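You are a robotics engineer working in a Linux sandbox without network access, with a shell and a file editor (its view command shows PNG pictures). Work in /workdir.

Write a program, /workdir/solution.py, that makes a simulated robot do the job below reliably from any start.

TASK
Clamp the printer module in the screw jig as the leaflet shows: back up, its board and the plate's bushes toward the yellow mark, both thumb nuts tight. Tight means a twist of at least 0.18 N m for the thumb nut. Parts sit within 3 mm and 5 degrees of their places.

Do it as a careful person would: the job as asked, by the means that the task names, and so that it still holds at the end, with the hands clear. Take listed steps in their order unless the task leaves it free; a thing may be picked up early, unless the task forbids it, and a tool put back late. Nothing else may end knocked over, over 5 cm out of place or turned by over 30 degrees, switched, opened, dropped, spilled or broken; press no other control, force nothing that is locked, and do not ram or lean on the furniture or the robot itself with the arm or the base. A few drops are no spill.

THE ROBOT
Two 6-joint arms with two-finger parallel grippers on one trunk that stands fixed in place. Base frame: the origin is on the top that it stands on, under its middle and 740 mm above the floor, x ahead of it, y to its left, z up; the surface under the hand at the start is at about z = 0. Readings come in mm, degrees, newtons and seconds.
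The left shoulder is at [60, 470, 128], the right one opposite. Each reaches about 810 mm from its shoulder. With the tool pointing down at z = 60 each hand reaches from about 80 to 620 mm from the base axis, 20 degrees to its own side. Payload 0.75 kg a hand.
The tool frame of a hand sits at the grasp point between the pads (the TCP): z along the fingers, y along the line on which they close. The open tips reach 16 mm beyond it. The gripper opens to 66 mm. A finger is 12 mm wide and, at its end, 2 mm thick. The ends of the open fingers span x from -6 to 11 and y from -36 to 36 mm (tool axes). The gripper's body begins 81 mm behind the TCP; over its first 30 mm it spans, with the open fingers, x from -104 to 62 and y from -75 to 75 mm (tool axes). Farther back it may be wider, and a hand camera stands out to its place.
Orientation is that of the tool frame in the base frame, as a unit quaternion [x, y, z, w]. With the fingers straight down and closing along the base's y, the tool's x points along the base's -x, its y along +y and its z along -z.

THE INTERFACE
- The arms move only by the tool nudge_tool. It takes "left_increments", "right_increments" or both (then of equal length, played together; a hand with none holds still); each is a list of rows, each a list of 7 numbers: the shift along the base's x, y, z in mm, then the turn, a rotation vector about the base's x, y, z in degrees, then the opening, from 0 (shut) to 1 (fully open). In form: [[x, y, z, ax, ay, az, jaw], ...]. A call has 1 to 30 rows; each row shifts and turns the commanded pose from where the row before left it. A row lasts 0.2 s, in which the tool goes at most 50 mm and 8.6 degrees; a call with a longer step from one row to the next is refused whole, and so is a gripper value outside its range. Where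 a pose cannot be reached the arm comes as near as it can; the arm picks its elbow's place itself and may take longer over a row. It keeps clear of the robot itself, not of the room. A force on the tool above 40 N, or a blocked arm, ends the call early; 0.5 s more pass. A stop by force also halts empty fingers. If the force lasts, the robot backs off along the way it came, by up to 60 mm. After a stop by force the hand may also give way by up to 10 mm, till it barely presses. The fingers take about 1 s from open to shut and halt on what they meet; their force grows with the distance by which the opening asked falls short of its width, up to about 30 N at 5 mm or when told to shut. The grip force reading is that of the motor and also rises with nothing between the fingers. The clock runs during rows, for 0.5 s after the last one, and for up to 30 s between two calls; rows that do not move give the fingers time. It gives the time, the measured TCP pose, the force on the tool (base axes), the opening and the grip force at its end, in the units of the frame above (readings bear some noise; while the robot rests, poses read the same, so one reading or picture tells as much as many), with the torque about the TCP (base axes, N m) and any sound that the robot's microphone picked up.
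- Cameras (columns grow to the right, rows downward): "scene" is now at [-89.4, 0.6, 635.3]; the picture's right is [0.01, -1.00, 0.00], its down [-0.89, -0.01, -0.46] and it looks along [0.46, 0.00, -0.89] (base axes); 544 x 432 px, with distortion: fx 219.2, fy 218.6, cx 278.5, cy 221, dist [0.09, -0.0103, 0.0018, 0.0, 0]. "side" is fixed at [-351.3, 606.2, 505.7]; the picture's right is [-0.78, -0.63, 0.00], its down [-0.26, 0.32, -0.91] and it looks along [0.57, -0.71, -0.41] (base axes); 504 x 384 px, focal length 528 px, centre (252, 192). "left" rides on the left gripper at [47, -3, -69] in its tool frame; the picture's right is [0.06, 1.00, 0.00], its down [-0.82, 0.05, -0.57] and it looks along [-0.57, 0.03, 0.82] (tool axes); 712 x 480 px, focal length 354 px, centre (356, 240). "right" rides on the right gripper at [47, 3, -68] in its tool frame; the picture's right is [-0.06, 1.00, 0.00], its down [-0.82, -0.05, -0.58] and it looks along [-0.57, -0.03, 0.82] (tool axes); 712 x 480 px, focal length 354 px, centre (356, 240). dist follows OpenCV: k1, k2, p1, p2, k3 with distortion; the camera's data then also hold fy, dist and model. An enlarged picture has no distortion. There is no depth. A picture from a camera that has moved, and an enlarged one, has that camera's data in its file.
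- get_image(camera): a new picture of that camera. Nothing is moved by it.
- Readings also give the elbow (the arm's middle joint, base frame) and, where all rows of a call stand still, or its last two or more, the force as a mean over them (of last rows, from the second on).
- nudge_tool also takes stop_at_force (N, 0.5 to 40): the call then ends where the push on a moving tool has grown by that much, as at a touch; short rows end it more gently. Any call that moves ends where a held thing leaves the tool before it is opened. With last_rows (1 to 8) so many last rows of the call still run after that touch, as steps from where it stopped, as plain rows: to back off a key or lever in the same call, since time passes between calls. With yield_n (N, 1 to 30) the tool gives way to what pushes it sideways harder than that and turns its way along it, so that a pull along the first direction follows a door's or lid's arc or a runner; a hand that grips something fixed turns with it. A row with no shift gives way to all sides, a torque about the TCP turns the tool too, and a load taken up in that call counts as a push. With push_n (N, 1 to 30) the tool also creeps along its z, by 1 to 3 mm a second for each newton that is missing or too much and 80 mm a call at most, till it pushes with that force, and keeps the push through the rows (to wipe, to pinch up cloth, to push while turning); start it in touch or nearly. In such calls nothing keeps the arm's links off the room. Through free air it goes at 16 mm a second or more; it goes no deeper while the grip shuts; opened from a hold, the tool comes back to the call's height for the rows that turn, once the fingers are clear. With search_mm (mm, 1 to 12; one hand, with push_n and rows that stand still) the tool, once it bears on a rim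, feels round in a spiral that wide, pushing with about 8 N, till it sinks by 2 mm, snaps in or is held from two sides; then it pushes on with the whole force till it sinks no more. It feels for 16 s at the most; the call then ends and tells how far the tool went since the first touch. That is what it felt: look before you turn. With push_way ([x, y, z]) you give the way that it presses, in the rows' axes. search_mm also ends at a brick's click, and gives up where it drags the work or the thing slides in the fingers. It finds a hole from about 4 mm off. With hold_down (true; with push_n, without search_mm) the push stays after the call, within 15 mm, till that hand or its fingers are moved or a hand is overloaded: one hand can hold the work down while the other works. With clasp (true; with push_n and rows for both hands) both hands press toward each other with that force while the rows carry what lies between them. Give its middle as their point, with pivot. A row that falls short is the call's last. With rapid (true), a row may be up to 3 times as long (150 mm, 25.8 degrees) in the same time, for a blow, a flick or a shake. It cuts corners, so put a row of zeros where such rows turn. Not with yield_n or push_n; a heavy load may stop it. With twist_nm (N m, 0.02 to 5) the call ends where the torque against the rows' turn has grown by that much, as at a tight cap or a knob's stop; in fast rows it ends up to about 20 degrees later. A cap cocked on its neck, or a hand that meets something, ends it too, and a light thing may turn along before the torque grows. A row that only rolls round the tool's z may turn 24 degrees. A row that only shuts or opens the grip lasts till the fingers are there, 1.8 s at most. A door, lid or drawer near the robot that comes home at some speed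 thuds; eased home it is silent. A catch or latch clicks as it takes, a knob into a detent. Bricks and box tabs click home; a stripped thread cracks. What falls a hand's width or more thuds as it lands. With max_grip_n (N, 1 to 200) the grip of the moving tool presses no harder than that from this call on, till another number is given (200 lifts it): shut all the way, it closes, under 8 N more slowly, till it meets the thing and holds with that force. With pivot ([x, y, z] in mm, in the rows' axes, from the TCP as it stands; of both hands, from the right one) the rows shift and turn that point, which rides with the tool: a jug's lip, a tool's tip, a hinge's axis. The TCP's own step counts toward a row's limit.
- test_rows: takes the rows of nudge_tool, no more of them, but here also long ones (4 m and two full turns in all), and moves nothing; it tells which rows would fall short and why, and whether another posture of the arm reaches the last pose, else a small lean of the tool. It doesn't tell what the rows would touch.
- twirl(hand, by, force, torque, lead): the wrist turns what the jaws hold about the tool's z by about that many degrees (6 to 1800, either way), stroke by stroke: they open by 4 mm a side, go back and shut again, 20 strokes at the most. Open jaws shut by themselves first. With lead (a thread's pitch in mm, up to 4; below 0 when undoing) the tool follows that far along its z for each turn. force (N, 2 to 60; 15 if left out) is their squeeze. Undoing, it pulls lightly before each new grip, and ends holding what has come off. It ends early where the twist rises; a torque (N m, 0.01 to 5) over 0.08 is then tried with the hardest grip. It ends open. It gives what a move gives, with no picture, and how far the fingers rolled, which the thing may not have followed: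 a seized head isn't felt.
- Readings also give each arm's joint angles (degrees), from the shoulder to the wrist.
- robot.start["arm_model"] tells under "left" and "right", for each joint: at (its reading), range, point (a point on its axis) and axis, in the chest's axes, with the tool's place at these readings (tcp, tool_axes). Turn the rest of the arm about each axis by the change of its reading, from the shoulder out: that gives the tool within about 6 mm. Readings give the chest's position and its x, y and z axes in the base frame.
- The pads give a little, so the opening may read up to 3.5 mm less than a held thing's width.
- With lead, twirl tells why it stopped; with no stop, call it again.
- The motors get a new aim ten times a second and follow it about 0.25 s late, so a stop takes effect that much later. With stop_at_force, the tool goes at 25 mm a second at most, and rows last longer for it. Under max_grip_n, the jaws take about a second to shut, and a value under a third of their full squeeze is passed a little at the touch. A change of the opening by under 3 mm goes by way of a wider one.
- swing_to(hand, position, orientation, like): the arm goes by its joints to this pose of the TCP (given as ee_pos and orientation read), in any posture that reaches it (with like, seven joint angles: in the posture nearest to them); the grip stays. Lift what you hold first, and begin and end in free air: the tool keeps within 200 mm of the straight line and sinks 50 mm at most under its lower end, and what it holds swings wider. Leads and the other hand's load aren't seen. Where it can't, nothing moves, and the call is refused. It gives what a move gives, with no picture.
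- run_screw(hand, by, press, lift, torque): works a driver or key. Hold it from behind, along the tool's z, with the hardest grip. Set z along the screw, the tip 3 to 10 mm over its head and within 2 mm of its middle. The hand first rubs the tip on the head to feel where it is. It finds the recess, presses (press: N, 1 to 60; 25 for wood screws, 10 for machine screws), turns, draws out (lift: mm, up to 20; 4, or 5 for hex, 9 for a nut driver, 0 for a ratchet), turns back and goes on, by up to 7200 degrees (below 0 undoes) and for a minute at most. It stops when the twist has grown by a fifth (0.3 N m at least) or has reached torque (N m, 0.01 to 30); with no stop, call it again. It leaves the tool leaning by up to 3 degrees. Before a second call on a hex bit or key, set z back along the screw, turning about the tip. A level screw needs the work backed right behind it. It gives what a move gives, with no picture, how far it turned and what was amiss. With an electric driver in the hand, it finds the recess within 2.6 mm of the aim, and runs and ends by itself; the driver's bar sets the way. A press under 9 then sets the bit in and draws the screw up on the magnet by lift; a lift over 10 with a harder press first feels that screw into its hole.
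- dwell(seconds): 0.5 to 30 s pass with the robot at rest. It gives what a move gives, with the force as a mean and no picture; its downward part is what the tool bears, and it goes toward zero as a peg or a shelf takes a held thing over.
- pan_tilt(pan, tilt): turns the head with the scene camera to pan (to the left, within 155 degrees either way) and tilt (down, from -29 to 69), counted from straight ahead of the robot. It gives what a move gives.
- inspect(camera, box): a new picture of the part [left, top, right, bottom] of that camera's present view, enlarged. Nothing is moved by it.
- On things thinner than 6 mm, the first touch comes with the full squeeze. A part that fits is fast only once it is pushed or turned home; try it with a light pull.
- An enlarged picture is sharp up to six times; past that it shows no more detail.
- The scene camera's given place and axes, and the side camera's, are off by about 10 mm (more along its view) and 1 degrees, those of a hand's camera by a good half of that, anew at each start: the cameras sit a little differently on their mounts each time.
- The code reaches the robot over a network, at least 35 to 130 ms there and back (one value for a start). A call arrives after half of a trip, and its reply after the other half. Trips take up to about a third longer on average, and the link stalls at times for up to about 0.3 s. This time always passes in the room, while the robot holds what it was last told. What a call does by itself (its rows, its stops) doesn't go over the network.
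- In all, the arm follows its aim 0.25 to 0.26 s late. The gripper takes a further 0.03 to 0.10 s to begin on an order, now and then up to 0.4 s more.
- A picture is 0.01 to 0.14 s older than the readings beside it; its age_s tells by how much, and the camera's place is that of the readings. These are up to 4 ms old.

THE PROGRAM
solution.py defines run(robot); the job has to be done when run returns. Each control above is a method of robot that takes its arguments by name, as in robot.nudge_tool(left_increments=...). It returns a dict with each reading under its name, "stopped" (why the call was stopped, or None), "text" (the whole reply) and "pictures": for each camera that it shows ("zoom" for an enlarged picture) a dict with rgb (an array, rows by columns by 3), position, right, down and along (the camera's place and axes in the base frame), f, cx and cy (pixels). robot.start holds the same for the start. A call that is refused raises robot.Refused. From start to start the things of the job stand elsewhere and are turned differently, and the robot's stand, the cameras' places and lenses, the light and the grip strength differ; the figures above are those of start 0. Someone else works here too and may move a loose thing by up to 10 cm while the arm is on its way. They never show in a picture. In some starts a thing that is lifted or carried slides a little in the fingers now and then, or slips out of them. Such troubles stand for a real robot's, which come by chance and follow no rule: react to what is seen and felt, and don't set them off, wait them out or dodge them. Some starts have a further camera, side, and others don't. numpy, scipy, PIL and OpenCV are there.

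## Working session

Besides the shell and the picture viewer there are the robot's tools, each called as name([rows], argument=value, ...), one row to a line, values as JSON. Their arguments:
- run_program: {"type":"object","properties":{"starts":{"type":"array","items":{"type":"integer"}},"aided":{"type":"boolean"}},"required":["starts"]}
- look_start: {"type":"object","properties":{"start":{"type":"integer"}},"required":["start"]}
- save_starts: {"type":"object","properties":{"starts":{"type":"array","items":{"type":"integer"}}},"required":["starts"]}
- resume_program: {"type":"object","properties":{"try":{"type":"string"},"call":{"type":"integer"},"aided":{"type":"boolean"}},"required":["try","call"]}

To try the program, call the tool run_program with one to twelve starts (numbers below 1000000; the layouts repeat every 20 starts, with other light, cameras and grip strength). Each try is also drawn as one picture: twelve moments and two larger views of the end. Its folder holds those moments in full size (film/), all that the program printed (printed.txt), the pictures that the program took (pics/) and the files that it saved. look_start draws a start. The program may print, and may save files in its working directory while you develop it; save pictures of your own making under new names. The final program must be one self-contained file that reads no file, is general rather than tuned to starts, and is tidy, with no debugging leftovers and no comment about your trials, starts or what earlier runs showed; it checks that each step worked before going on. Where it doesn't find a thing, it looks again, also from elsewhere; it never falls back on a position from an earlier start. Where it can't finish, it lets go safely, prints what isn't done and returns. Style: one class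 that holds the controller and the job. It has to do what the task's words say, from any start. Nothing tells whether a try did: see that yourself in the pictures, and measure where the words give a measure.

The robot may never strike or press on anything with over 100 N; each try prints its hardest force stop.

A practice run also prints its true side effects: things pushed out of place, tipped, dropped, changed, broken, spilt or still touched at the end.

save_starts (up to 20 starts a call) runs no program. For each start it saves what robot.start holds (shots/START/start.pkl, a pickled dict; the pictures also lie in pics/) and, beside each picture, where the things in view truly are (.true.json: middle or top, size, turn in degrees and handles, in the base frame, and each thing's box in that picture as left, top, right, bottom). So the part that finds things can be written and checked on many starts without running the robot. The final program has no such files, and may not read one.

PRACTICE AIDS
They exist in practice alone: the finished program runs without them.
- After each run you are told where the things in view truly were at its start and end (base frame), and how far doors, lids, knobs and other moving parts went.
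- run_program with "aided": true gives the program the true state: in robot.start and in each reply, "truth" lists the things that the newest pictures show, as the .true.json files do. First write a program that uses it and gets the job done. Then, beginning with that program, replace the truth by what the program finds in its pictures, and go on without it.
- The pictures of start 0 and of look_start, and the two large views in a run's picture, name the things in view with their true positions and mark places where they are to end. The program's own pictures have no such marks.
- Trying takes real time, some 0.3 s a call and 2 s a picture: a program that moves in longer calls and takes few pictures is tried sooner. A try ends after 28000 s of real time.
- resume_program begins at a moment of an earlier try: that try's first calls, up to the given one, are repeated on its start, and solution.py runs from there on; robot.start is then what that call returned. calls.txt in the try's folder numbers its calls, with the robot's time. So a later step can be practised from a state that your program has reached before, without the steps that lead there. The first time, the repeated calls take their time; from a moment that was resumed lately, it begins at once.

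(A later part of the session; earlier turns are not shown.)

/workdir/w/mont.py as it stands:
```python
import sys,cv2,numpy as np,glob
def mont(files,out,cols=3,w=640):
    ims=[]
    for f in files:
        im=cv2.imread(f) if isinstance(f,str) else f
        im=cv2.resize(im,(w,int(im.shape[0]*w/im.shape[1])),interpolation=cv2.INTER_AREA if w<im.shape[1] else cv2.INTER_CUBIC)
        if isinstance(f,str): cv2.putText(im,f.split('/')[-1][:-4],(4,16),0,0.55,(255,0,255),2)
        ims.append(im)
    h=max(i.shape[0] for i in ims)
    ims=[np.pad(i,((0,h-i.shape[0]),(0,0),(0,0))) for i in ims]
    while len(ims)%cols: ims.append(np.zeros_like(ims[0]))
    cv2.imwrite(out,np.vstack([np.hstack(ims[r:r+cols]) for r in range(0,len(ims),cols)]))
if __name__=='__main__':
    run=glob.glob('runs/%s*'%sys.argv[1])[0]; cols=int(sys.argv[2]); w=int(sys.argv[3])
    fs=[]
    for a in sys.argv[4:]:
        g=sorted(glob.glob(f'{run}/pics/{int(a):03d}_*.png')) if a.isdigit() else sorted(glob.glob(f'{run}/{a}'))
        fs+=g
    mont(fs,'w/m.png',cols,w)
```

```bash
cd /workdir; cat > w/a2.py <<'EOF'
import json,numpy as np
np.set_printoptions(precision=1,suppress=True,linewidth=170)
def bp(n,uv,z,off=(0,0)):
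    c=json.load(open(f'runs/002_start0/pics/{n:03d}_zoom.json'))
    u=(uv[0]-off[0])/1.6;v=(uv[1]-off[1])/1.6
    d=np.array(c['along'])+np.array(c['right'])*(u-c['cx'])/c['f']+np.array(c['down'])*(v-c['cy'])/c['f']
    p=np.array(c['position']); return p+d*(z-p[2])/d[2]
for nm,uv,z in [('c',(99,186),10),('c',(716,182),10),('c',(77,557),10),('c',(742,554),10),('cb',(79,576),0),('lab',(181,190),10),('lab',(632,187),10),('lab',(181,228),10),('lab',(634,225),10),('bolt',(129,206),13),('bolt',(686,204),13),('bolt',(111,521),13),('bolt',(705,519),13),('postb',(199,361),10),('postb',(616,359),10),('postL',(177,361),10),('postR',(221,361),10),('sh',(190,298),45),('sh',(625,296),45),('tip',(185,272),57),('tip',(629,270),57)]:
    print(nm,bp(8,uv,z))
print('nest')
P=[bp(9,uv,z,(870,0)) for uv,z in [((1225,107),3),((1017,262),3),((1543,452),3),((1335,628),3),((1411,507),3),((1147,212),3),((1254,136),21),((1053,292),21),((1478,378),21),((1270,540),21)]]
c=np.mean(P[:4],0); ex=(P[2]+P[3]-P[0]-P[1]);ex/=np.linalg.norm(ex); ey=np.cross([0,0,1],ex)
print(c); print(np.array([[(p-c)@ex,(p-c)@ey] for p in P]))
print('plate')
P=[bp(11,uv,z,(870,696)) for uv,z in [((1370,794),6),((1552,898),6),((1028,1211),6),((1216,1327),6),((1462,896),6),((1183,1248),6),((1291,941),10),((1189,1068),10),((1355,970),22),((1405,994),22),((1280,1066),22),((1330,1092),22)]]
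c=np.mean(P[:4],0); ex=(P[2]+P[3]-P[0]-P[1]);ex/=np.linalg.norm(ex); ey=np.cross([0,0,1],ex)
print(c); print(np.array([[(p-c)@ex,(p-c)@ey] for p in P]))
EOF
python3 w/a2.py; python3 -c "
import cv2,numpy as np
a=cv2.imread('runs/003_start0/pics/050_left.png')[10:260,60:480]
b=cv2.imread('runs/003_start0/pics/053_left.png')[0:320,310:600]
a=cv2.resize(a,None,fx=2.6,fy=2.6,interpolation=cv2.INTER_CUBIC);b=cv2.resize(b,(int(290*650/320),650),interpolation=cv2.INTER_CUBIC)
cv2.imwrite('w/m.png',np.hstack([a,b]))"
```

```text
c [320.5  89.2  10. ]
c [323.6 -90.9  10. ]
c [201.2  87.7  10. ]
c [203.9 -92.   10. ]
cb [200.1  88.2   0. ]
lab [319.3  65.2  10. ]
lab [321.7 -66.3  10. ]
lab [306.3  64.6  10. ]
lab [308.6 -66.4  10. ]
bolt [311.7  79.6  13. ]
bolt [314.  -81.4  13. ]
bolt [210.6  78.8  13. ]
bolt [212.8 -82.1  13. ]
postb [262.2  57.4  10. ]
postb [264.  -59.8  10. ]
postL [262.2  63.6  10. ]
postR [262.3  51.2  10. ]
sh [262.   57.5  45. ]
sh [263.7 -59.5  45. ]
tip [262.8  58.   57. ]
tip [264.6 -59.6  57. ]
nest
[169.5 152.2   3. ]
[[-69.8  35.1]
 [-69.9 -35.1]
 [ 69.7  34.5]
 [ 70.  -34.5]
 [ 58.   -0.3]
 [-58.1  -0.3]
 [-47.   32.5]
 [-45.9 -34.1]
 [ 49.1  32.3]
 [ 47.3 -33.5]]
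plate
[ 328.7 -209.7    6. ]
[[-71.1 -23.6]
 [-71.5  23.6]
 [ 71.8 -23.3]
 [ 70.8  23.3]
 [-59.2   7.4]
 [ 58.8   7.6]
 [-21.3 -15.5]
 [ 21.7 -15.2]
 [-14.2   1.5]
 [-15.5  13.2]
 [ 17.4   1.8]
 [ 16.4  13.6]]
```

View /workdir/w/m.png

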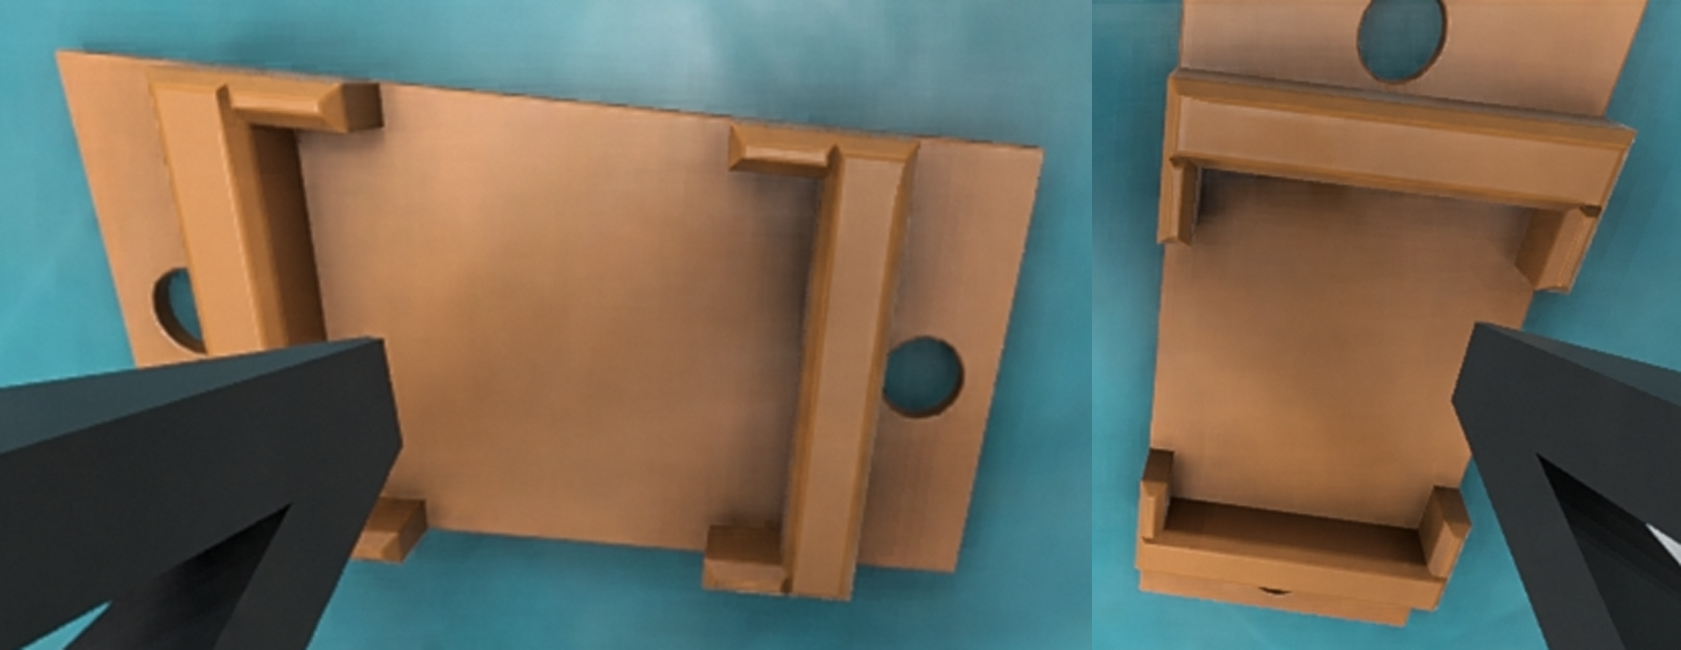

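```bash
cd /workdir; python3 - <<'EOF'
import pickle
for i in range(20):
    s=pickle.load(open(f'shots/{i}/start.pkl','rb'))
    print(i,[(c,p['f'],p['cx'],p['cy'],p.get('dist') is not None,p['rgb'].shape[:2]) for c,p in s['pictures'].items() if c!='side'])
EOF
cat > w/xbase.py <<'EOF'
import numpy as np, json, pickle, cv2
from scipy.spatial.transform import Rotation as Rot
DOWN = np.diag([-1.,1,-1])
def Rz(a): return Rot.from_euler('z',a,degrees=True).as_matrix()
def Ry(a): return Rot.from_euler('y',a,degrees=True).as_matrix()
def Rx(a): return Rot.from_euler('x',a,degrees=True).as_matrix()
class X:
    def __init__(s, robot):
        s.robot=robot; s.r=robot.start; s.log=[]; s.n=0; s.truth=robot.start.get('truth')
        s.cmd={h:s.pose(h) for h in ('left','right')}; s.jaw={'left':1,'right':1}
    def call(s,name,tag=None,**k):
        r=getattr(s.robot,name)(**k); s.n+=1
        if 'left_ee_pos' in r: s.r=r
        if r.get('truth'): s.truth=r['truth']
        s.log.append(dict(n=s.n,name=name,tag=tag,k=k,cmd=dict(s.cmd),r=dict(r),state={a:b for a,b in s.r.items() if a!='pictures'}))
        return r
    def thing(s,name): return [t for t in s.truth if name in t['name']][0]
    def pose(s,h): return np.array(s.r[h+'_ee_pos'],float), Rot.from_quat(s.r[h+'_orientation']).as_matrix()
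    def go(s,h,p,R,jaw=None,still=1,tag=None,**k):
        p0,R0=s.cmd[h]; d=np.array(p,float)-p0; w=Rot.from_matrix(R@R0.T).as_rotvec(degrees=True)
        if jaw is not None: s.jaw[h]=jaw
        n=int(max(1,np.ceil(np.linalg.norm(d)/30),np.ceil(np.linalg.norm(w)/8)))
        s.cmd[h]=(np.array(p,float),R)
        r=s.call('nudge_tool',tag=tag,**{h+'_increments':[[*(d/n),*(w/n),s.jaw[h]]]*n+[[0]*6+[s.jaw[h]]]*still},**k)
        if r['stopped']: print('STOP',r['stopped'])
        return r
    def pic(s,c,tag=None): return s.call('get_image',tag=tag,camera=c)['pictures'][c]
    def zoom(s,c,box,tag=None): return s.call('inspect',tag=tag,camera=c,box=[int(b) for b in box])['pictures']['zoom']
    def save(s): pickle.dump(dict(start=s.robot.start,log=s.log),open('log.pkl','wb'))
EOF
cat w/xbase.py > solution.py; cat >> solution.py <<'EOF'
def run(robot):
    x=X(robot)
    x.go('left',[270,340,236],DOWN)
    x.go('right',[290,-310,236],DOWN)
    x.pic('scene')
    def views(h,name,yaws,z,back,k):
        for yaw in yaws:
            for rep in range(2):
                c=np.array(x.thing(name)['centre']); R=Rz(yaw)@DOWN
                x.go(h,[*(c[:2]+back*R[:2,0]),z],R); p=x.pic(h,tag=name)
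                if np.linalg.norm(np.array(x.thing(name)['centre'])-c)<2: break
            d=c-p['position']; u=p['cx']+p['f']*(d@p['right'])/(d@p['along']); v=p['cy']+p['f']*(d@p['down'])/(d@p['along'])
            w,hh=356/k,240/k; u=np.clip(u,w,712-w); v=np.clip(v,hh,480-hh)
            x.zoom(h,[u-w,v-hh,u+w,v+hh],tag=name)
    views('left','printer module',[0,-60,-110,-170,-110,-50,0,50,110],115,50,2.7)
    views('left','printer module',[0],130,-10,2.4)
    x.go('left',[200,200,150],Rz(-47)@DOWN)
    views('left','module nest',[-47,-90,-137,-180],150,25,2.0)
    x.go('left',[250,250,200],Rz(-90)@DOWN)
    views('right','guide plate',[50,0,-40,100,140],130,25,2.0)
    x.go('right',[280,-200,200],Rz(90)@DOWN)
    for j in (1,0.75,0.5,0.25,0.1,0):
        x.go('right',[280,-300,200],Rz(90)@DOWN if j==1 else Rz(-60)@DOWN,jaw=j,still=5); x.pic('right',tag='finger'); x.zoom('right',[190,110,520,332],tag='finger')
    x.go('right',[280,-40,200],Rz(90)@DOWN,jaw=0.5,still=4)
    x.go('left',[280,110,160],Rz(-90)@Ry(-45)@DOWN); x.pic('left',tag='other'); x.zoom('left',[238,160,474,320],tag='other')
    x.go('right',[280,-40,200],Rz(0)@DOWN,jaw=0.5,still=4); x.pic('left',tag='other'); x.zoom('left',[238,160,474,320],tag='other')
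    x.save()
EOF
```

```text
0 [('scene', 219.2, 278.5, 221.0, True, (432, 544)), ('right', 353.7, 356.0, 240.0, False, (480, 712)), ('left', 353.7, 356.0, 240.0, False, (480, 712))]
1 [('scene', 223.8, 278.5, 221.0, True, (432, 544)), ('right', 353.7, 356.0, 240.0, False, (480, 712)), ('left', 353.7, 356.0, 240.0, False, (480, 712))]
2 [('scene', 231.8, 278.5, 221.0, True, (432, 544)), ('right', 353.7, 356.0, 240.0, False, (480, 712)), ('left', 353.7, 356.0, 240.0, False, (480, 712))]
3 [('scene', 227.4, 278.5, 221.0, True, (432, 544)), ('right', 353.7, 356.0, 240.0, False, (480, 712)), ('left', 353.7, 356.0, 240.0, False, (480, 712))]
4 [('scene', 263.3, 278.5, 221.0, True, (432, 544)), ('right', 353.7, 356.0, 240.0, False, (480, 712)), ('left', 353.7, 356.0, 240.0, False, (480, 712))]
5 [('scene', 208.7, 278.5, 221.0, True, (432, 544)), ('right', 353.7, 356.0, 240.0, False, (480, 712)), ('left', 353.7, 356.0, 240.0, False, (480, 712))]
6 [('scene', 225.2, 278.5, 221.0, True, (432, 544)), ('right', 353.7, 356.0, 240.0, False, (480, 712)), ('left', 353.7, 356.0, 240.0, False, (480, 712))]
7 [('scene', 217.8, 278.5, 221.0, True, (432, 544)), ('right', 353.7, 356.0, 240.0, False, (480, 712)), ('left', 353.7, 356.0, 240.0, False, (480, 712))]
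8 [('scene', 206.7, 278.5, 221.0, True, (432, 544)), ('right', 353.7, 356.0, 240.0, False, (480, 712)), ('left', 353.7, 356.0, 240.0, False, (480, 712))]
9 [('scene', 227.6, 278.5, 221.0, True, (432, 544)), ('right', 353.7, 356.0, 240.0, False, (480, 712)), ('left', 353.7, 356.0, 240.0, False, (480, 712))]
10 [('scene', 254.3, 278.5, 221.0, True, (432, 544)), ('right', 353.7, 356.0, 240.0, False, (480, 712)), ('left', 353.7, 356.0, 240.0, False, (480, 712))]
11 [('scene', 273.8, 278.5, 221.0, True, (432, 544)), ('right', 353.7, 356.0, 240.0, False, (480, 712)), ('left', 353.7, 356.0, 240.0, False, (480, 712))]
12 [('scene', 194.5, 278.5, 221.0, True, (432, 544)), ('right', 353.7, 356.0, 240.0, False, (480, 712)), ('left', 353.7, 356.0, 240.0, False, (480, 712))]
13 [('scene', 227.4, 278.5, 221.0, True, (432, 544)), ('right', 353.7, 356.0, 240.0, False, (480, 712)), ('left', 353.7, 356.0, 240.0, False, (480, 712))]
14 [('scene', 223.8, 278.5, 221.0, True, (432, 544)), ('right', 353.7, 356.0, 240.0, False, (480, 712)), ('left', 353.7, 356.0, 240.0, False, (480, 712))]
15 [('scene', 236.7, 278.5, 221.0, True, (432, 544)), ('right', 353.7, 356.0, 240.0, False, (480, 712)), ('left', 353.7, 356.0, 240.0, False, (480, 712))]
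16 [('scene', 259.4, 278.5, 221.0, True, (432, 544)), ('right', 353.7, 356.0, 240.0, False, (480, 712)), ('left', 353.7, 356.0, 240.0, False, (480, 712))]
17 [('scene', 256.9, 278.5, 221.0, True, (432, 544)), ('right', 353.7, 356.0, 240.0, False, (480, 712)), ('left', 353.7, 356.0, 240.0, False, (480, 712))]
18 [('scene', 259.6, 278.5, 221.0, True, (432, 544)), ('right', 353.7, 356.0, 240.0, False, (480, 712)), ('left', 353.7, 356.0, 240.0, False, (480, 712))]
19 [('scene', 207.7, 278.5, 221.0, True, (432, 544)), ('right', 353.7, 356.0, 240.0, False, (480, 712)), ('left', 353.7, 356.0, 240.0, False, (480, 712))]
```

run_program(starts=[0], aided=true)

```text
start 0: the program ran to its end; ended at 87 s after 88 calls; force stops 0; side effects: none; picture: runs/004_start0/film.png
truly, at the start (base frame, mm): module nest middle [175.0, 164.0, 11.0], turned -137.0 degrees; bare printer module middle [300.0, 241.0, 16.0], turned 87.0 degrees; guide plate middle [329.0, -197.0, 11.0], turned -39.0 degrees; thumb nut middle [115.0, -110.0, 8.0], turned 167.0 degrees; thumb nut middle [367.0, -41.0, 8.0], turned 12.0 degrees; screw jig leaflet middle [531.0, 17.0, 133.0], turned -91.0 degrees; solder reel middle [465.0, -410.0, 15.0], turned 130.0 degrees; top case middle [265.0, 500.0, 16.0], turned -88.0 degrees; pink display cloth middle [544.0, 438.0, 20.0]
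truly, at the end (base frame, mm): module nest middle [175.0, 164.0, 11.0], turned -137.0 degrees; bare printer module middle [300.0, 241.0, 16.0], turned 87.0 degrees; guide plate middle [329.0, -197.0, 11.0], turned -39.0 degrees; thumb nut middle [115.0, -110.0, 8.0], turned 167.0 degrees; thumb nut middle [367.0, -41.0, 8.0], turned 12.0 degrees; screw jig leaflet middle [531.0, 17.0, 133.0], turned -91.0 degrees; top case middle [265.0, 500.0, 16.0], turned -88.0 degrees; pink display cloth middle [544.0, 438.0, 20.0]
```

```bash
cd /workdir; cat > w/lg.py <<'EOF'
import pickle,glob,cv2,numpy as np,sys
sys.path.insert(0,'/workdir/w')
from mont import mont
np.set_printoptions(precision=2,suppress=True,linewidth=170)
def load(n): return pickle.load(open(glob.glob('/workdir/runs/%s*/log.pkl'%n)[0],'rb'))
def pics(L,tag=None,zoom=None):
    o=[]
    for l in L['log']:
        for c,p in l['r'].get('pictures',{}).items():
            if (tag is None or l['tag']==tag) and (zoom is None or (c=='zoom')==zoom): o.append(dict(p,state=l['state'],cam=l['k'].get('camera'),n=l['n'],cmd=l['cmd']))
    return o
def bgr(p): return np.ascontiguousarray(p['rgb'][...,::-1])
EOF
python3 -c "
import sys; sys.path.insert(0,'w')
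from lg import *
L=load('004'); P=pics(L,'printer module',True)
mont([bgr(P[i]) for i in (0,1,2,3,7,8,9)]+[bgr(p) for p in pics(L,'other',True)],'w/m.png',3,640)"
```

```text
(no output)
```

View /workdir/w/m.png

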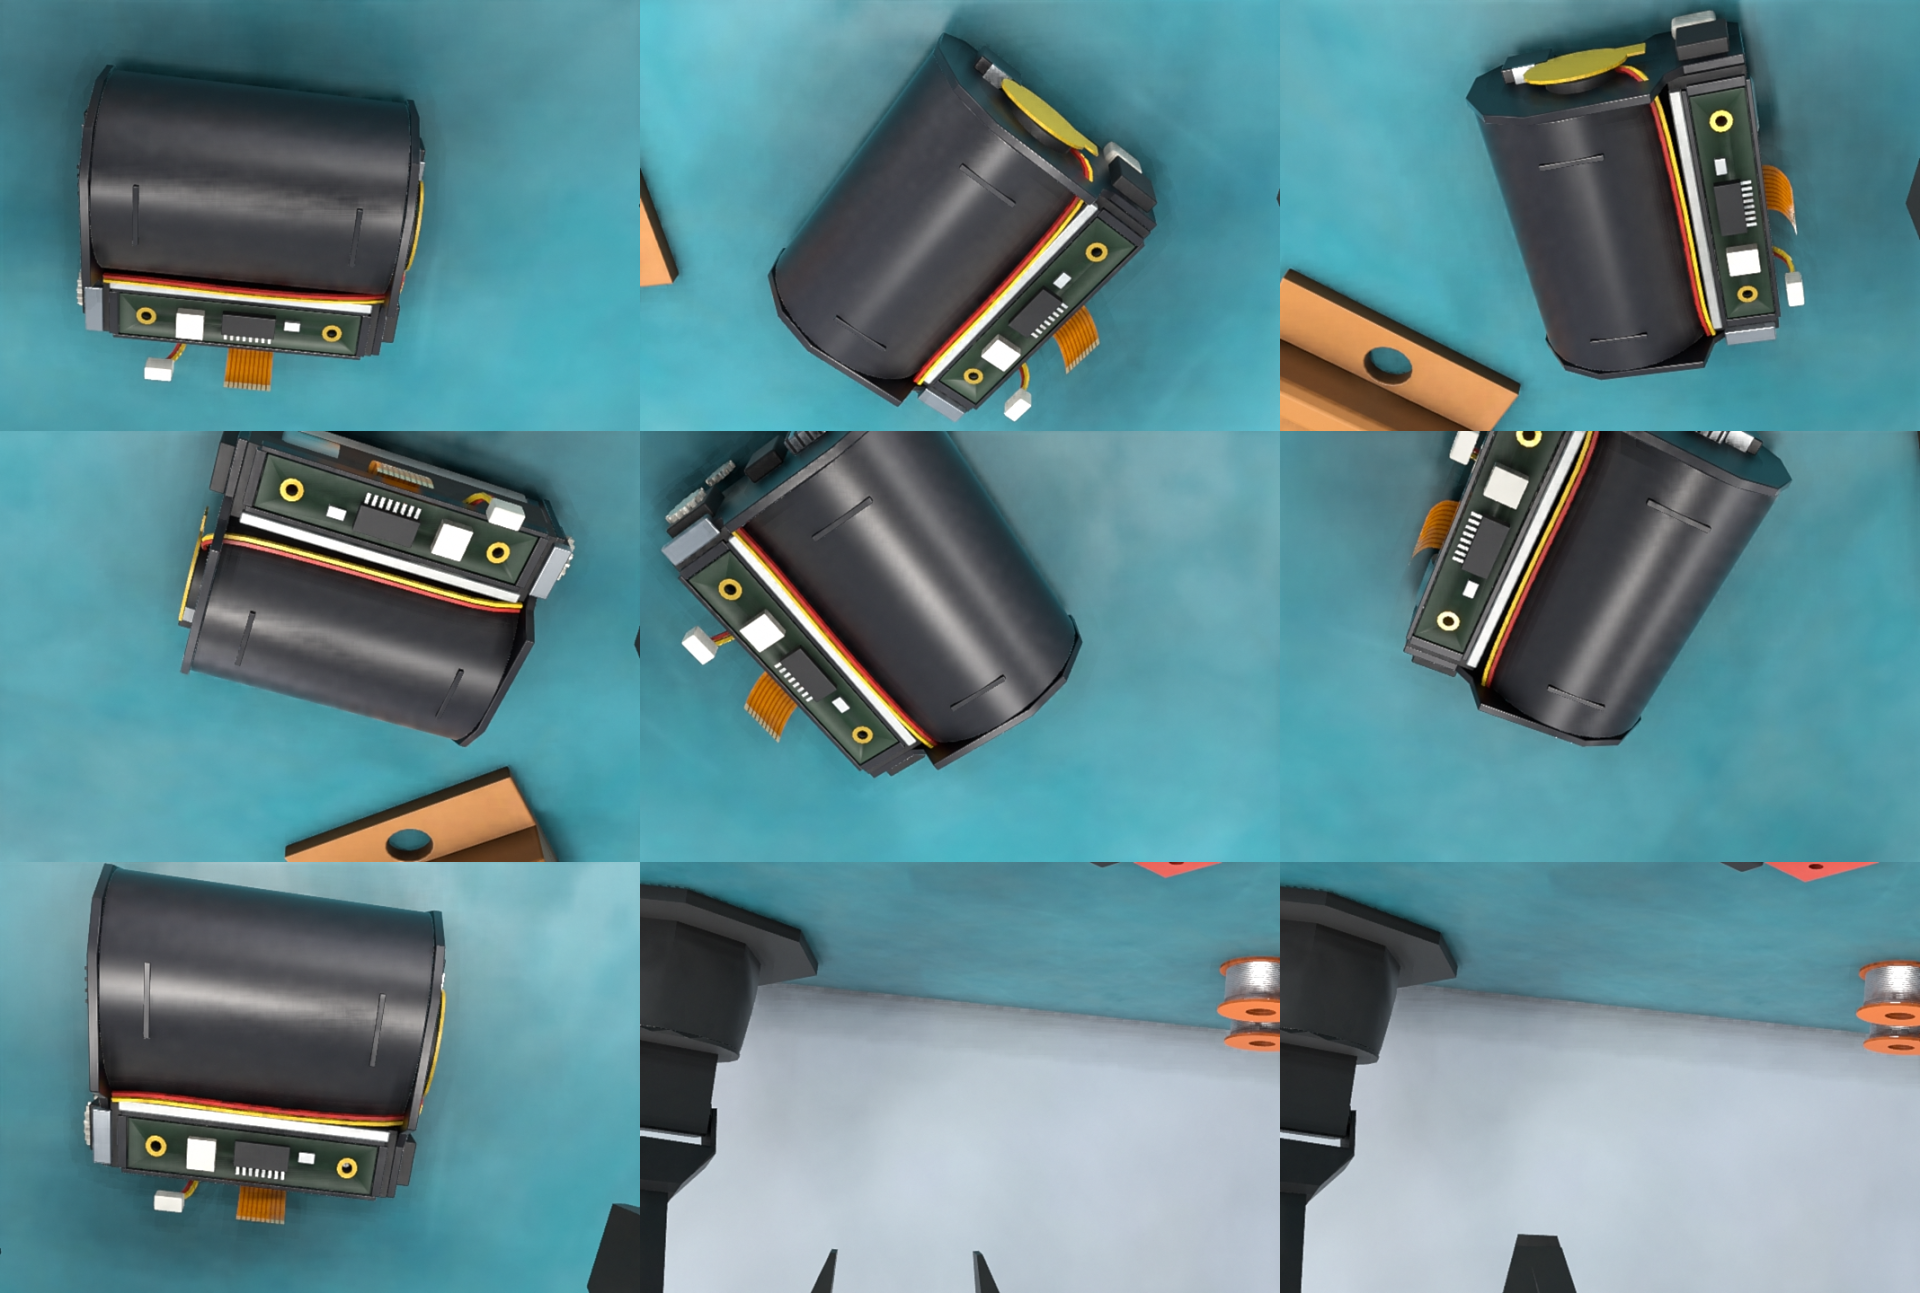

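```bash
cd /workdir; cat > w/vis.py <<'EOF'
from types import SimpleNamespace

import cv2
import numpy as np
from scipy.spatial import ConvexHull
from scipy.spatial.transform import Rotation


# ---------------------------------------------------------------- poses (4 x 4, mm and radians)

def pose(shift=(0, 0, 0), turn=(0, 0, 0)):
    """A pose from a shift and a rotation vector."""
    t = np.eye(4)
    t[:3, :3] = cv2.Rodrigues(np.array(turn, float))[0]
    t[:3, 3] = shift
    return t


def level(x, y, z, yaw=0.0):
    """An upright pose, turned by yaw degrees."""
    return pose((x, y, z), (0, 0, np.radians(yaw)))


def inv(t):
    out = np.eye(4)
    out[:3, :3] = t[:3, :3].T
    out[:3, 3] = -t[:3, :3].T @ t[:3, 3]
    return out


def twist(t):
    """The shift and the rotation vector of a pose."""
    return np.r_[t[:3, 3], Rotation.from_matrix(t[:3, :3]).as_rotvec()]


def apply(t, points):
    return np.asarray(points, float) @ t[:3, :3].T + t[:3, 3]


def adjoint(t):
    """Carries a small motion from the frame t into the frame that t is given in."""
    out = np.zeros((6, 6))
    out[:3, :3] = out[3:, 3:] = t[:3, :3]
    out[:3, 3:] = np.cross(t[:3, 3], t[:3, :3].T).T
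    return out


def spread(mm, degrees):
    """A covariance of a pose from standard deviations, one or three each."""
    return np.diag(np.r_[np.broadcast_to(mm, 3), np.radians(np.broadcast_to(degrees, 3))] ** 2)


# ---------------------------------------------------------------- shapes, made of convex bodies

COLOURS = {"mat": (55, 130, 140), "steel": (185, 190, 195), "brown": (165, 112, 68), "red": (200, 65, 58),
           "yellow": (215, 185, 45), "black": (42, 44, 48), "white": (230, 232, 232), "green": (45, 62, 48),
           "mixed": (0, 0, 0)}
MAT, MIXED = 0, len(COLOURS) - 1


def tint(rgb):
    """Colour as warmth, greenness and lightness, which change little with the light."""
    rgb = np.asarray(rgb, np.float32)
    r, g, b = rgb[..., 0], rgb[..., 1], rgb[..., 2]
    total = r + g + b + 45
    return np.stack([(r - b) / total, (g - (r + b) / 2) / total, 0.22 * np.log(total)], -1)


TINTS = tint(list(COLOURS.values()))


def box(colour, xs, ys, zs, bevel=0.0, holes=()):
    """A block, with a bevel round its top and upright holes (x, y, radius)."""
    rings = [(0, zs[0]), (0, zs[1] - bevel), (bevel, zs[1])]
    return colour, [(x, y, z) for b, z in rings for x in (min(xs) + b, max(xs) - b)
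                    for y in (min(ys) + b, max(ys) - b)], holes


def disc(colour, x, y, radius, zs, bevel=0.0, holes=(), sides=24):
    angles = np.arange(sides) * 2 * np.pi / sides
    rings = [(radius, zs[0]), (radius, zs[1] - bevel), (radius - bevel, zs[1])]
    k = 2 / (1 + np.cos(np.pi / sides))
    return colour, [(x + k * r * np.cos(a), y + k * r * np.sin(a), z) for r, z in rings for a in angles], holes


def shape(*bodies):
    """The planes, edges and holes of convex bodies, each given as colour, corners and holes."""
    planes, first, edges, rims, holes = [], [], [], [], []
    for n, (_, corners, bores) in enumerate(bodies):
        hull = ConvexHull(np.unique(np.round(corners, 6), axis=0))
        faces = hull.equations
        first.append(len(planes))
        planes += list(faces[np.unique(faces.round(3), axis=0, return_index=True)[1]])
        for i, (triangle, beside) in enumerate(zip(hull.simplices, hull.neighbors)):
            for k, j in enumerate(beside):
                if i < j and faces[i, :3] @ faces[j, :3] < 0.99999:
                    edges.append(np.r_[hull.points[np.delete(triangle, k)].ravel(), faces[i, :3], faces[j, :3], n])
        for x, y, radius in bores:
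            holes.append((n, x, y, radius))
            for z in (hull.min_bound[2], hull.max_bound[2]):
                for a in np.arange(32) * np.pi / 16:
                    c, s = np.cos(a), np.sin(a)
                    rims.append((x + radius * c, y + radius * s, z, -s, c, 0, n, radius * np.pi / 16))
    return SimpleNamespace(planes=np.array(planes), first=np.array(first), edges=np.array(edges),
                           rims=np.reshape(rims, (-1, 8)), holes=holes,
                           colours=np.array([list(COLOURS).index(b[0]) for b in bodies]),
                           corners=np.vstack([b[1] for b in bodies]))


def cast(model, at, rays):
    """Depth and colour of what rays from the camera meet first on a shape that is at this pose."""
    eye, rays = inv(at)[:3, 3], (rays @ at[:3, :3]).astype(np.float32)
    slope = rays @ model.planes[:, :3].T.astype(np.float32)
    slope[np.abs(slope) < 1e-9] = 1e-9
    reach = -(model.planes[:, :3] @ eye + model.planes[:, 3]).astype(np.float32) / slope
    enter = np.maximum.reduceat(np.where(slope < 0, reach, -1e6), model.first, 1)
    leave = np.minimum.reduceat(np.where(slope > 0, reach, 1e6), model.first, 1)
    hit = (enter < leave) & (enter > 0)
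    for n, x, y, radius in model.holes:
        within = [np.hypot(*(eye[:2] - (x, y) + rays[:, :2] * t[:, n, None]).T) < radius for t in (enter, leave)]
        hit[:, n] &= ~(within[0] & within[1])
    depth = np.where(hit, enter, np.inf)
    return depth.min(1), model.colours[depth.argmin(1)]


# ---------------------------------------------------------------- pictures

def prepare(picture):
    """A picture without distortion, with its tints and the camera's pose as given."""
    rgb, f, centre = np.asarray(picture["rgb"]), picture["f"], np.array([picture["cx"], picture["cy"]], float)
    if picture.get("dist") is not None:
        lens = np.array([[f, 0, centre[0] - 0.5], [0, picture.get("fy", f), centre[1] - 0.5], [0, 0, 1]])
        ideal = lens.copy()
        ideal[1, 1] = f
        rgb = cv2.undistort(rgb, lens, np.array(picture["dist"], float), None, ideal)
    given = np.eye(4)
    given[:3, :3] = Rotation.from_matrix(np.c_[picture["right"], picture["down"], picture["along"]]).as_matrix()
    given[:3, 3] = picture["position"]
    smooth = cv2.GaussianBlur(rgb.astype(np.float32), (0, 0), 0.6)
    return SimpleNamespace(rgb=smooth, tints=tint(smooth), f=f, centre=centre - 0.5, given=given,
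                           size=np.array(rgb.shape[1::-1]))


def project(view, points):
    return view.centre + view.f * points[..., :2] / np.maximum(points[..., 2:], 1.0)


def rays_of(view, pixels):
    return np.c_[(pixels - view.centre) / view.f, np.ones(len(pixels))]


def sample(image, pixels):
    pixels = pixels.astype(np.float32)
    return cv2.remap(image, pixels[..., 0], pixels[..., 1], cv2.INTER_LINEAR, borderMode=cv2.BORDER_REPLICATE)


def outline(view, model, at, others=(), step=4.0):
    """Points of a shape, in its own frame, where the view must show a border between two colours."""
    eye = inv(at)[:3, 3]
    e = model.edges
    e = e[np.sum((e[:, :3] - eye) * e[:, 6:9], 1) * np.sum((e[:, :3] - eye) * e[:, 9:12], 1) < 0]
    run = e[:, 3:6] - e[:, :3]
    length = np.linalg.norm(run, axis=1)
    pitch = step * max(apply(at, model.corners)[:, 2].mean(), 40) / view.f
    marks = np.arange(pitch / 2, length.sum(), pitch)
    k = np.searchsorted(np.cumsum(length), marks)
    rims = model.rims[::max(1, int(pitch / model.rims[0, 7]))] if len(model.rims) else model.rims
    points = np.r_[e[k, 3:6] - run[k] * ((np.cumsum(length)[k] - marks) / length[k])[:, None], rims[:, :3]]
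    along = np.r_[run[k] / length[k, None], rims[:, 3:6]]
    own = model.colours[np.r_[e[k, 12], rims[:, 6]].astype(int)]

    seen = apply(at, points)
    pixels = project(view, seen)
    keep = (seen[:, 2] > 15) & np.all((pixels > 4) & (pixels < view.size - 5), 1) & (own != MIXED)
    points, along, own, seen, pixels = points[keep], along[keep], own[keep], seen[keep], pixels[keep]
    normals = (project(view, apply(at, points + 0.05 * along)) - pixels)[:, ::-1] * (1, -1)
    normals /= np.linalg.norm(normals, axis=1)[:, None] + 1e-12

    rays = rays_of(view, (pixels[:, None] + normals[:, None] * np.c_[[-2.5, -0.4, 0.4, 2.5]]).reshape(-1, 2))
    depth, colour = cast(model, at, rays)
    mine = np.isfinite(depth)
    for other, there in others:
        d, c = cast(other, there, rays)
        mine &= d >= depth
        colour, depth = np.where(d < depth, c, colour), np.minimum(d, depth)
    colour = np.where(np.isfinite(depth), colour, MAT).reshape(-1, 4)
    depth, mine = depth.reshape(-1, 4), mine.reshape(-1, 4)
    flip = colour[:, 1] != own
    for table in (colour, depth, mine):
        table[flip] = table[flip, ::-1]
    normals[flip] *= -1
    keep = ((colour[:, 0] == own) & (colour[:, 1] == own) & mine[:, 1] & (colour[:, 2] == colour[:, 3])
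            & (colour[:, 2] != own) & (colour[:, 2] != MIXED) & (depth[:, 2] > seen[:, 2] - 2)
            & (depth[:, 1] > seen[:, 2] - 8))
    change = TINTS[colour[keep, 2]] - TINTS[own[keep]]
    return SimpleNamespace(points=points[keep], normals=normals[keep], inside=own[keep], outside=colour[keep, 2],
                           change=change / np.sum(change ** 2, 1)[:, None])


def borders(view, line, at, reach):
    """Where the picture shows each point's border, within reach pixels, and whether it shows one."""
    pixels = project(view, apply(at, line.points))
    half = int(2 * reach) + 8
    offsets = np.arange(-half, half + 1) / 2
    spots = pixels[:, None] + line.normals[:, None] * offsets[:, None]
    sideways = line.normals[:, None, ::-1] * (1, -1)
    rgb = sum(sample(view.rgb, spots + k * sideways) for k in (-1, 0, 1)) / 3
    profile = np.sum(tint(rgb) * line.change[:, None], 2)
    rise = profile[:, 8:] - profile[:, :-8]
    sharp = np.linalg.norm(rgb[:, 2:] - rgb[:, :-2], axis=2)
    before, peak, after = sharp[:, 2:-4], sharp[:, 3:-3], sharp[:, 4:-2]
    offsets = offsets[4:-4]
    score = np.clip(rise, 0, 0.7) * np.sqrt(peak) * np.exp(-0.5 * (offsets / reach) ** 2)
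    score *= (peak >= before) & (peak > after) & (rise > 0.15) & (peak > 4)
    rows, best = np.arange(len(pixels)), score.argmax(1)
    a, b, c = before[rows, best], peak[rows, best], after[rows, best]
    shift = offsets[best] + 0.25 * (a - c) / np.minimum(a - 2 * b + c, -1e-6)
    found = score[rows, best] > 0
    return pixels + line.normals * np.where(found, shift, 0)[:, None], found


def fit(view, model, guess, doubt, others=(), reach=12, start=None):
    """The pose of a shape in the camera's frame that fits the picture's borders, with its information.

    doubt is the covariance of guess in the shape's frame; others are shapes and poses that may hide it."""
    at, prior = guess if start is None else start, np.linalg.inv(doubt)
    result = SimpleNamespace(at=at, info=np.zeros((6, 6)), support=0.0, count=0)
    for span in [r for r in (24, 12, 6) if r <= reach] + [4, 2.5]:
        line = outline(view, model, at, others, step=6.0 if span > 4 else 4.0)
        if len(line.points) < 8:
            return result
        target, found = borders(view, line, at, span)
        for scale in (span / 2, span / 3, span / 5, span / 6):
            seen = apply(at, line.points)
            miss = np.sum((target - project(view, seen)) * line.normals, 1)
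            pull = np.c_[line.normals, -np.sum(line.normals * seen[:, :2], 1) / seen[:, 2]]
            pull = pull * (view.f / seen[:, 2:]) @ at[:3, :3]
            slope = np.c_[pull, np.cross(line.points, pull)]
            weight = found / (1 + (miss / scale) ** 2) ** 2 / (3 * scale) ** 2
            info = slope.T * weight @ slope
            step = np.linalg.solve(info + prior, slope.T @ (weight * miss) - prior @ twist(inv(guess) @ at))
            at = at @ pose(step[:3], step[3:])
    good = found & (np.abs(miss) < 1.2)
    return SimpleNamespace(at=at, info=info, support=good.mean(), count=int(good.sum()), line=line, miss=miss,
                           found=found)


def coarse(view, model, guess, degrees, others=()):
    """The guess after the turn of the camera, of up to so many degrees, that brings the outline on its borders."""
    line = outline(view, model, guess, others, step=12.0)
    if len(line.points) < 8:
        return guess
    seen = apply(guess, line.points)
    gap = max(3.0, view.f * np.radians(degrees) / 12)
    blurred = cv2.GaussianBlur(view.tints, (0, 0), gap / 2)
    axis = np.linspace(-1, 1, 21) * np.radians(degrees)
    middle = seen.mean(0) / np.linalg.norm(seen.mean(0))
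    turns = np.array([(a, b, 0) + c * middle for a in axis for b in axis for c in axis[4:17:3]])
    pixels = project(view, seen @ Rotation.from_rotvec(turns).as_matrix().transpose(0, 2, 1))
    rise = sample(blurred, pixels + gap * line.normals) - sample(blurred, pixels - gap * line.normals)
    score = np.clip(np.sum(rise * line.change, 2), -0.3, 0.8).mean(1)
    return pose(turn=turns[score.argmax()]) @ guess
EOF
cat > w/models.py <<'EOF'
from vis import *
S=(-1,1)
JP=dict(h=10,bev=0.6,lx=65,ly0=45,ly1=58,pr=6,ph=45,pb=0.8,sr=3,sh=57,sb=0.8,wx=90,wy=60)
def jig(**k):
    p=SimpleNamespace(**{**JP,**k})
    return shape(box('steel',(-p.wx,p.wx),(-p.wy,p.wy),(0,p.h),p.bev),box('yellow',(-p.lx,p.lx),(p.ly0,p.ly1),(p.h,p.h+0.2)),
        *[disc('white',58*s,0,p.pr,(p.h,p.ph),p.pb) for s in S],*[disc('white',58*s,0,p.sr,(p.ph,p.sh),p.sb) for s in S])
NP=dict(t=3,hr=7,w0=36.5,w1=48.5,h=21,bev=2,t0=24,ty=31.5,wy=35,hx=58,hy=0,ox=0)
def nest(**k):
    p=SimpleNamespace(**{**NP,**k})
    return shape(box('brown',(-70,70),(-p.wy,p.wy),(0,p.t),holes=[(p.hx*s,p.hy,p.hr) for s in S]),
        *[box('brown',(p.w0*s+p.ox,p.w1*s+p.ox),(-p.wy,p.wy),(p.t,p.h),p.bev) for s in S],
        *[box('brown',(p.t0*s+p.ox,(p.w0+2)*s+p.ox),(p.ty*r,p.wy*r),(p.t,p.h),min(p.bev,1.5)) for s in S for r in S])
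PP=dict(t=6,hr=4,y0=-16,y1=31,hx=16,hy=6,hh=22,hb=1.2,bx=21,by=23,br=5,bh=9,wx=70)
def plate(**k):
    p=SimpleNamespace(**{**PP,**k})
    return shape(box('red',(-p.wx,p.wx),(p.y0,p.y1),(0,p.t),holes=[(58*s,0,p.hr) for s in S]),box('black',(-p.hx,p.hx),(-p.hy,p.hy),(p.t,p.hh),p.hb),
        *[disc('steel',p.bx*s,p.by,p.br,(p.t,p.bh)) for s in S])
def draw(view,model,at,others=(),k=2,res=None,im=None):
    if im is None: im=cv2.resize(np.ascontiguousarray(view.rgb[...,::-1]).astype(np.uint8),None,fx=k,fy=k,interpolation=cv2.INTER_CUBIC)
    line=outline(view,model,at,others) if res is None else res.line
    px=project(view,apply(at,line.points))
    for i,p in enumerate(px):
        c=(255,0,255) if res is None else ((0,255,0) if res.found[i] and abs(res.miss[i])<1.2 else (0,0,255))
        cv2.circle(im,tuple(np.round(((p+0.5)*k-0.5)*16).astype(int).tolist()),18,c,-1,cv2.LINE_AA,4)
    return im
EOF
cat > w/a3.py <<'EOF'
import sys,json,time; sys.path.insert(0,'w')
from lg import *
from models import *
def ld(run,name):
    f=glob.glob(f'runs/{run}*/pics/{name}*.png')[0]; d=json.load(open(f[:-3]+'json')); d['rgb']=cv2.imread(f)[...,::-1]; return d
if __name__=='__main__':
  J=jig(); W=level(267,10,0,-89.5); ims=[]
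  for n in ('004','006','010','015','019','024','028','056'):
    v=prepare(ld('003',n)); t=time.time()
    g=inv(v.given)@W; c=coarse(v,J,g,12 if n!='004' else 3); r=fit(v,J,g,spread(30,8),start=c)
    print(n,round(time.time()-t,2),r.support,r.count,twist(v.given@r.at)*[1,1,1,57.3,57.3,57.3])
    ims.append(draw(v,J,r.at,res=r))
  mont(ims[:6],'w/m.png',3,640)
EOF
python3 w/a3.py
```

```text
004 0.16 0.6666666666666666 266 [265.25  -1.43  -1.51  -2.85   3.08 -88.86]
006 0.13 0.6751269035532995 266 [285.17   1.62  -0.78   0.53  -5.23 -84.91]
010 0.14 0.36877828054298645 163 [281.93 -17.75  -3.69   0.39  -3.69 -84.49]
015 0.12 0.5304347826086957 244 [279.55   2.19  -1.41   0.76  -6.13 -84.83]
019 0.16 0.6344969199178645 309 [278.13   4.35  -2.35   0.66  -5.34 -84.28]
024 0.21 0.7459546925566343 461 [272.66   7.36  -4.53   0.08  -5.48 -84.02]
028 0.15 0.7678916827852998 397 [275.8    0.9   -2.98  -1.18  -5.79 -84.93]
056 0.11 0.7301587301587301 230 [270.44  13.73  -6.96   3.08  -0.95 -89.85]
```

View /workdir/w/m.png

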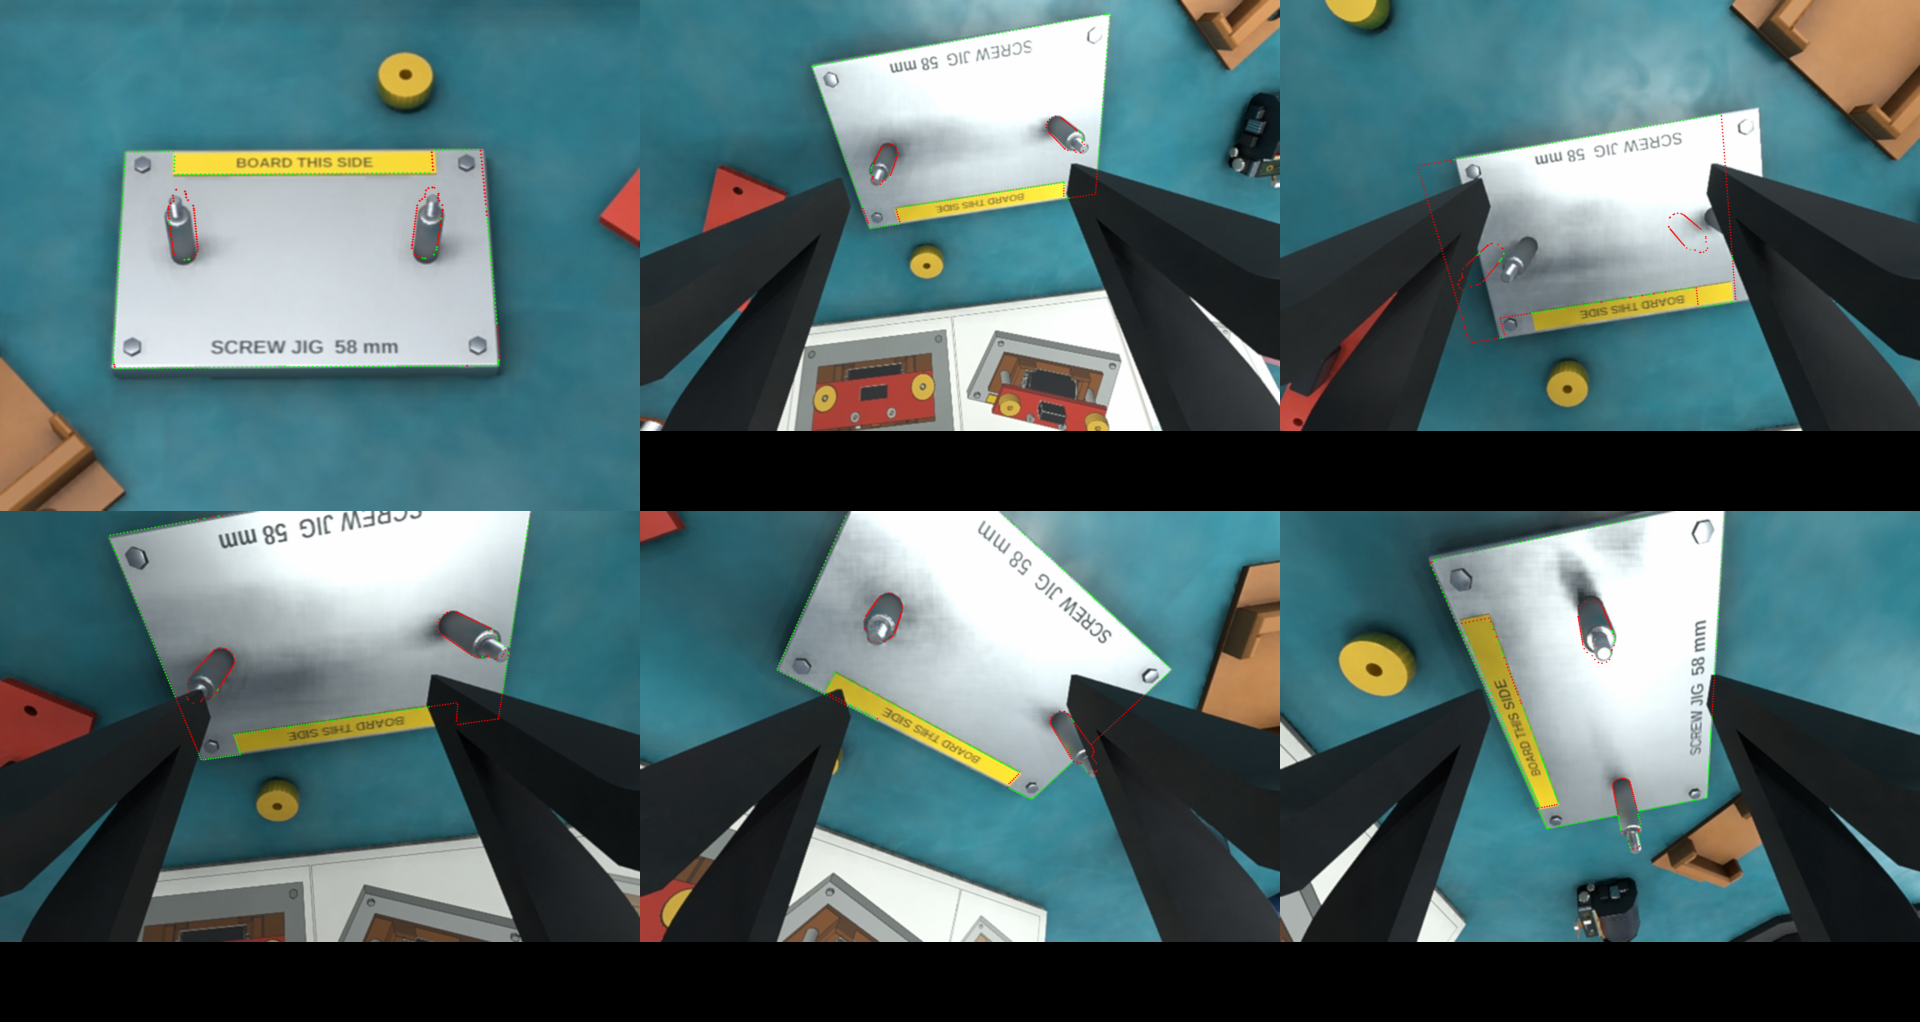

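```bash
cd /workdir; python3 -c "
import sys; sys.path.insert(0,'w')
from lg import *
L=load('004'); P=pics(L,'finger',False); Z=pics(L,'finger',True)
print([p['state']['right_grip_width'] for p in P], [p['state']['right_finger_force'] for p in P], Z[0]['f'],Z[0]['cx'],Z[0]['cy'])
O=pics(L,'other',False)
mont([bgr(P[0]),bgr(P[2]),bgr(P[5]),bgr(O[0]),bgr(O[1]),bgr(Z[3])],'w/m.png',3,712)"
```

```text
[66.3, 50.2, 32.9, 17.0, 6.0, 0.0] [0.0, 0.1, 0.1, 0.1, 0.1, 22.7] 763.2 358.2 281.0
```

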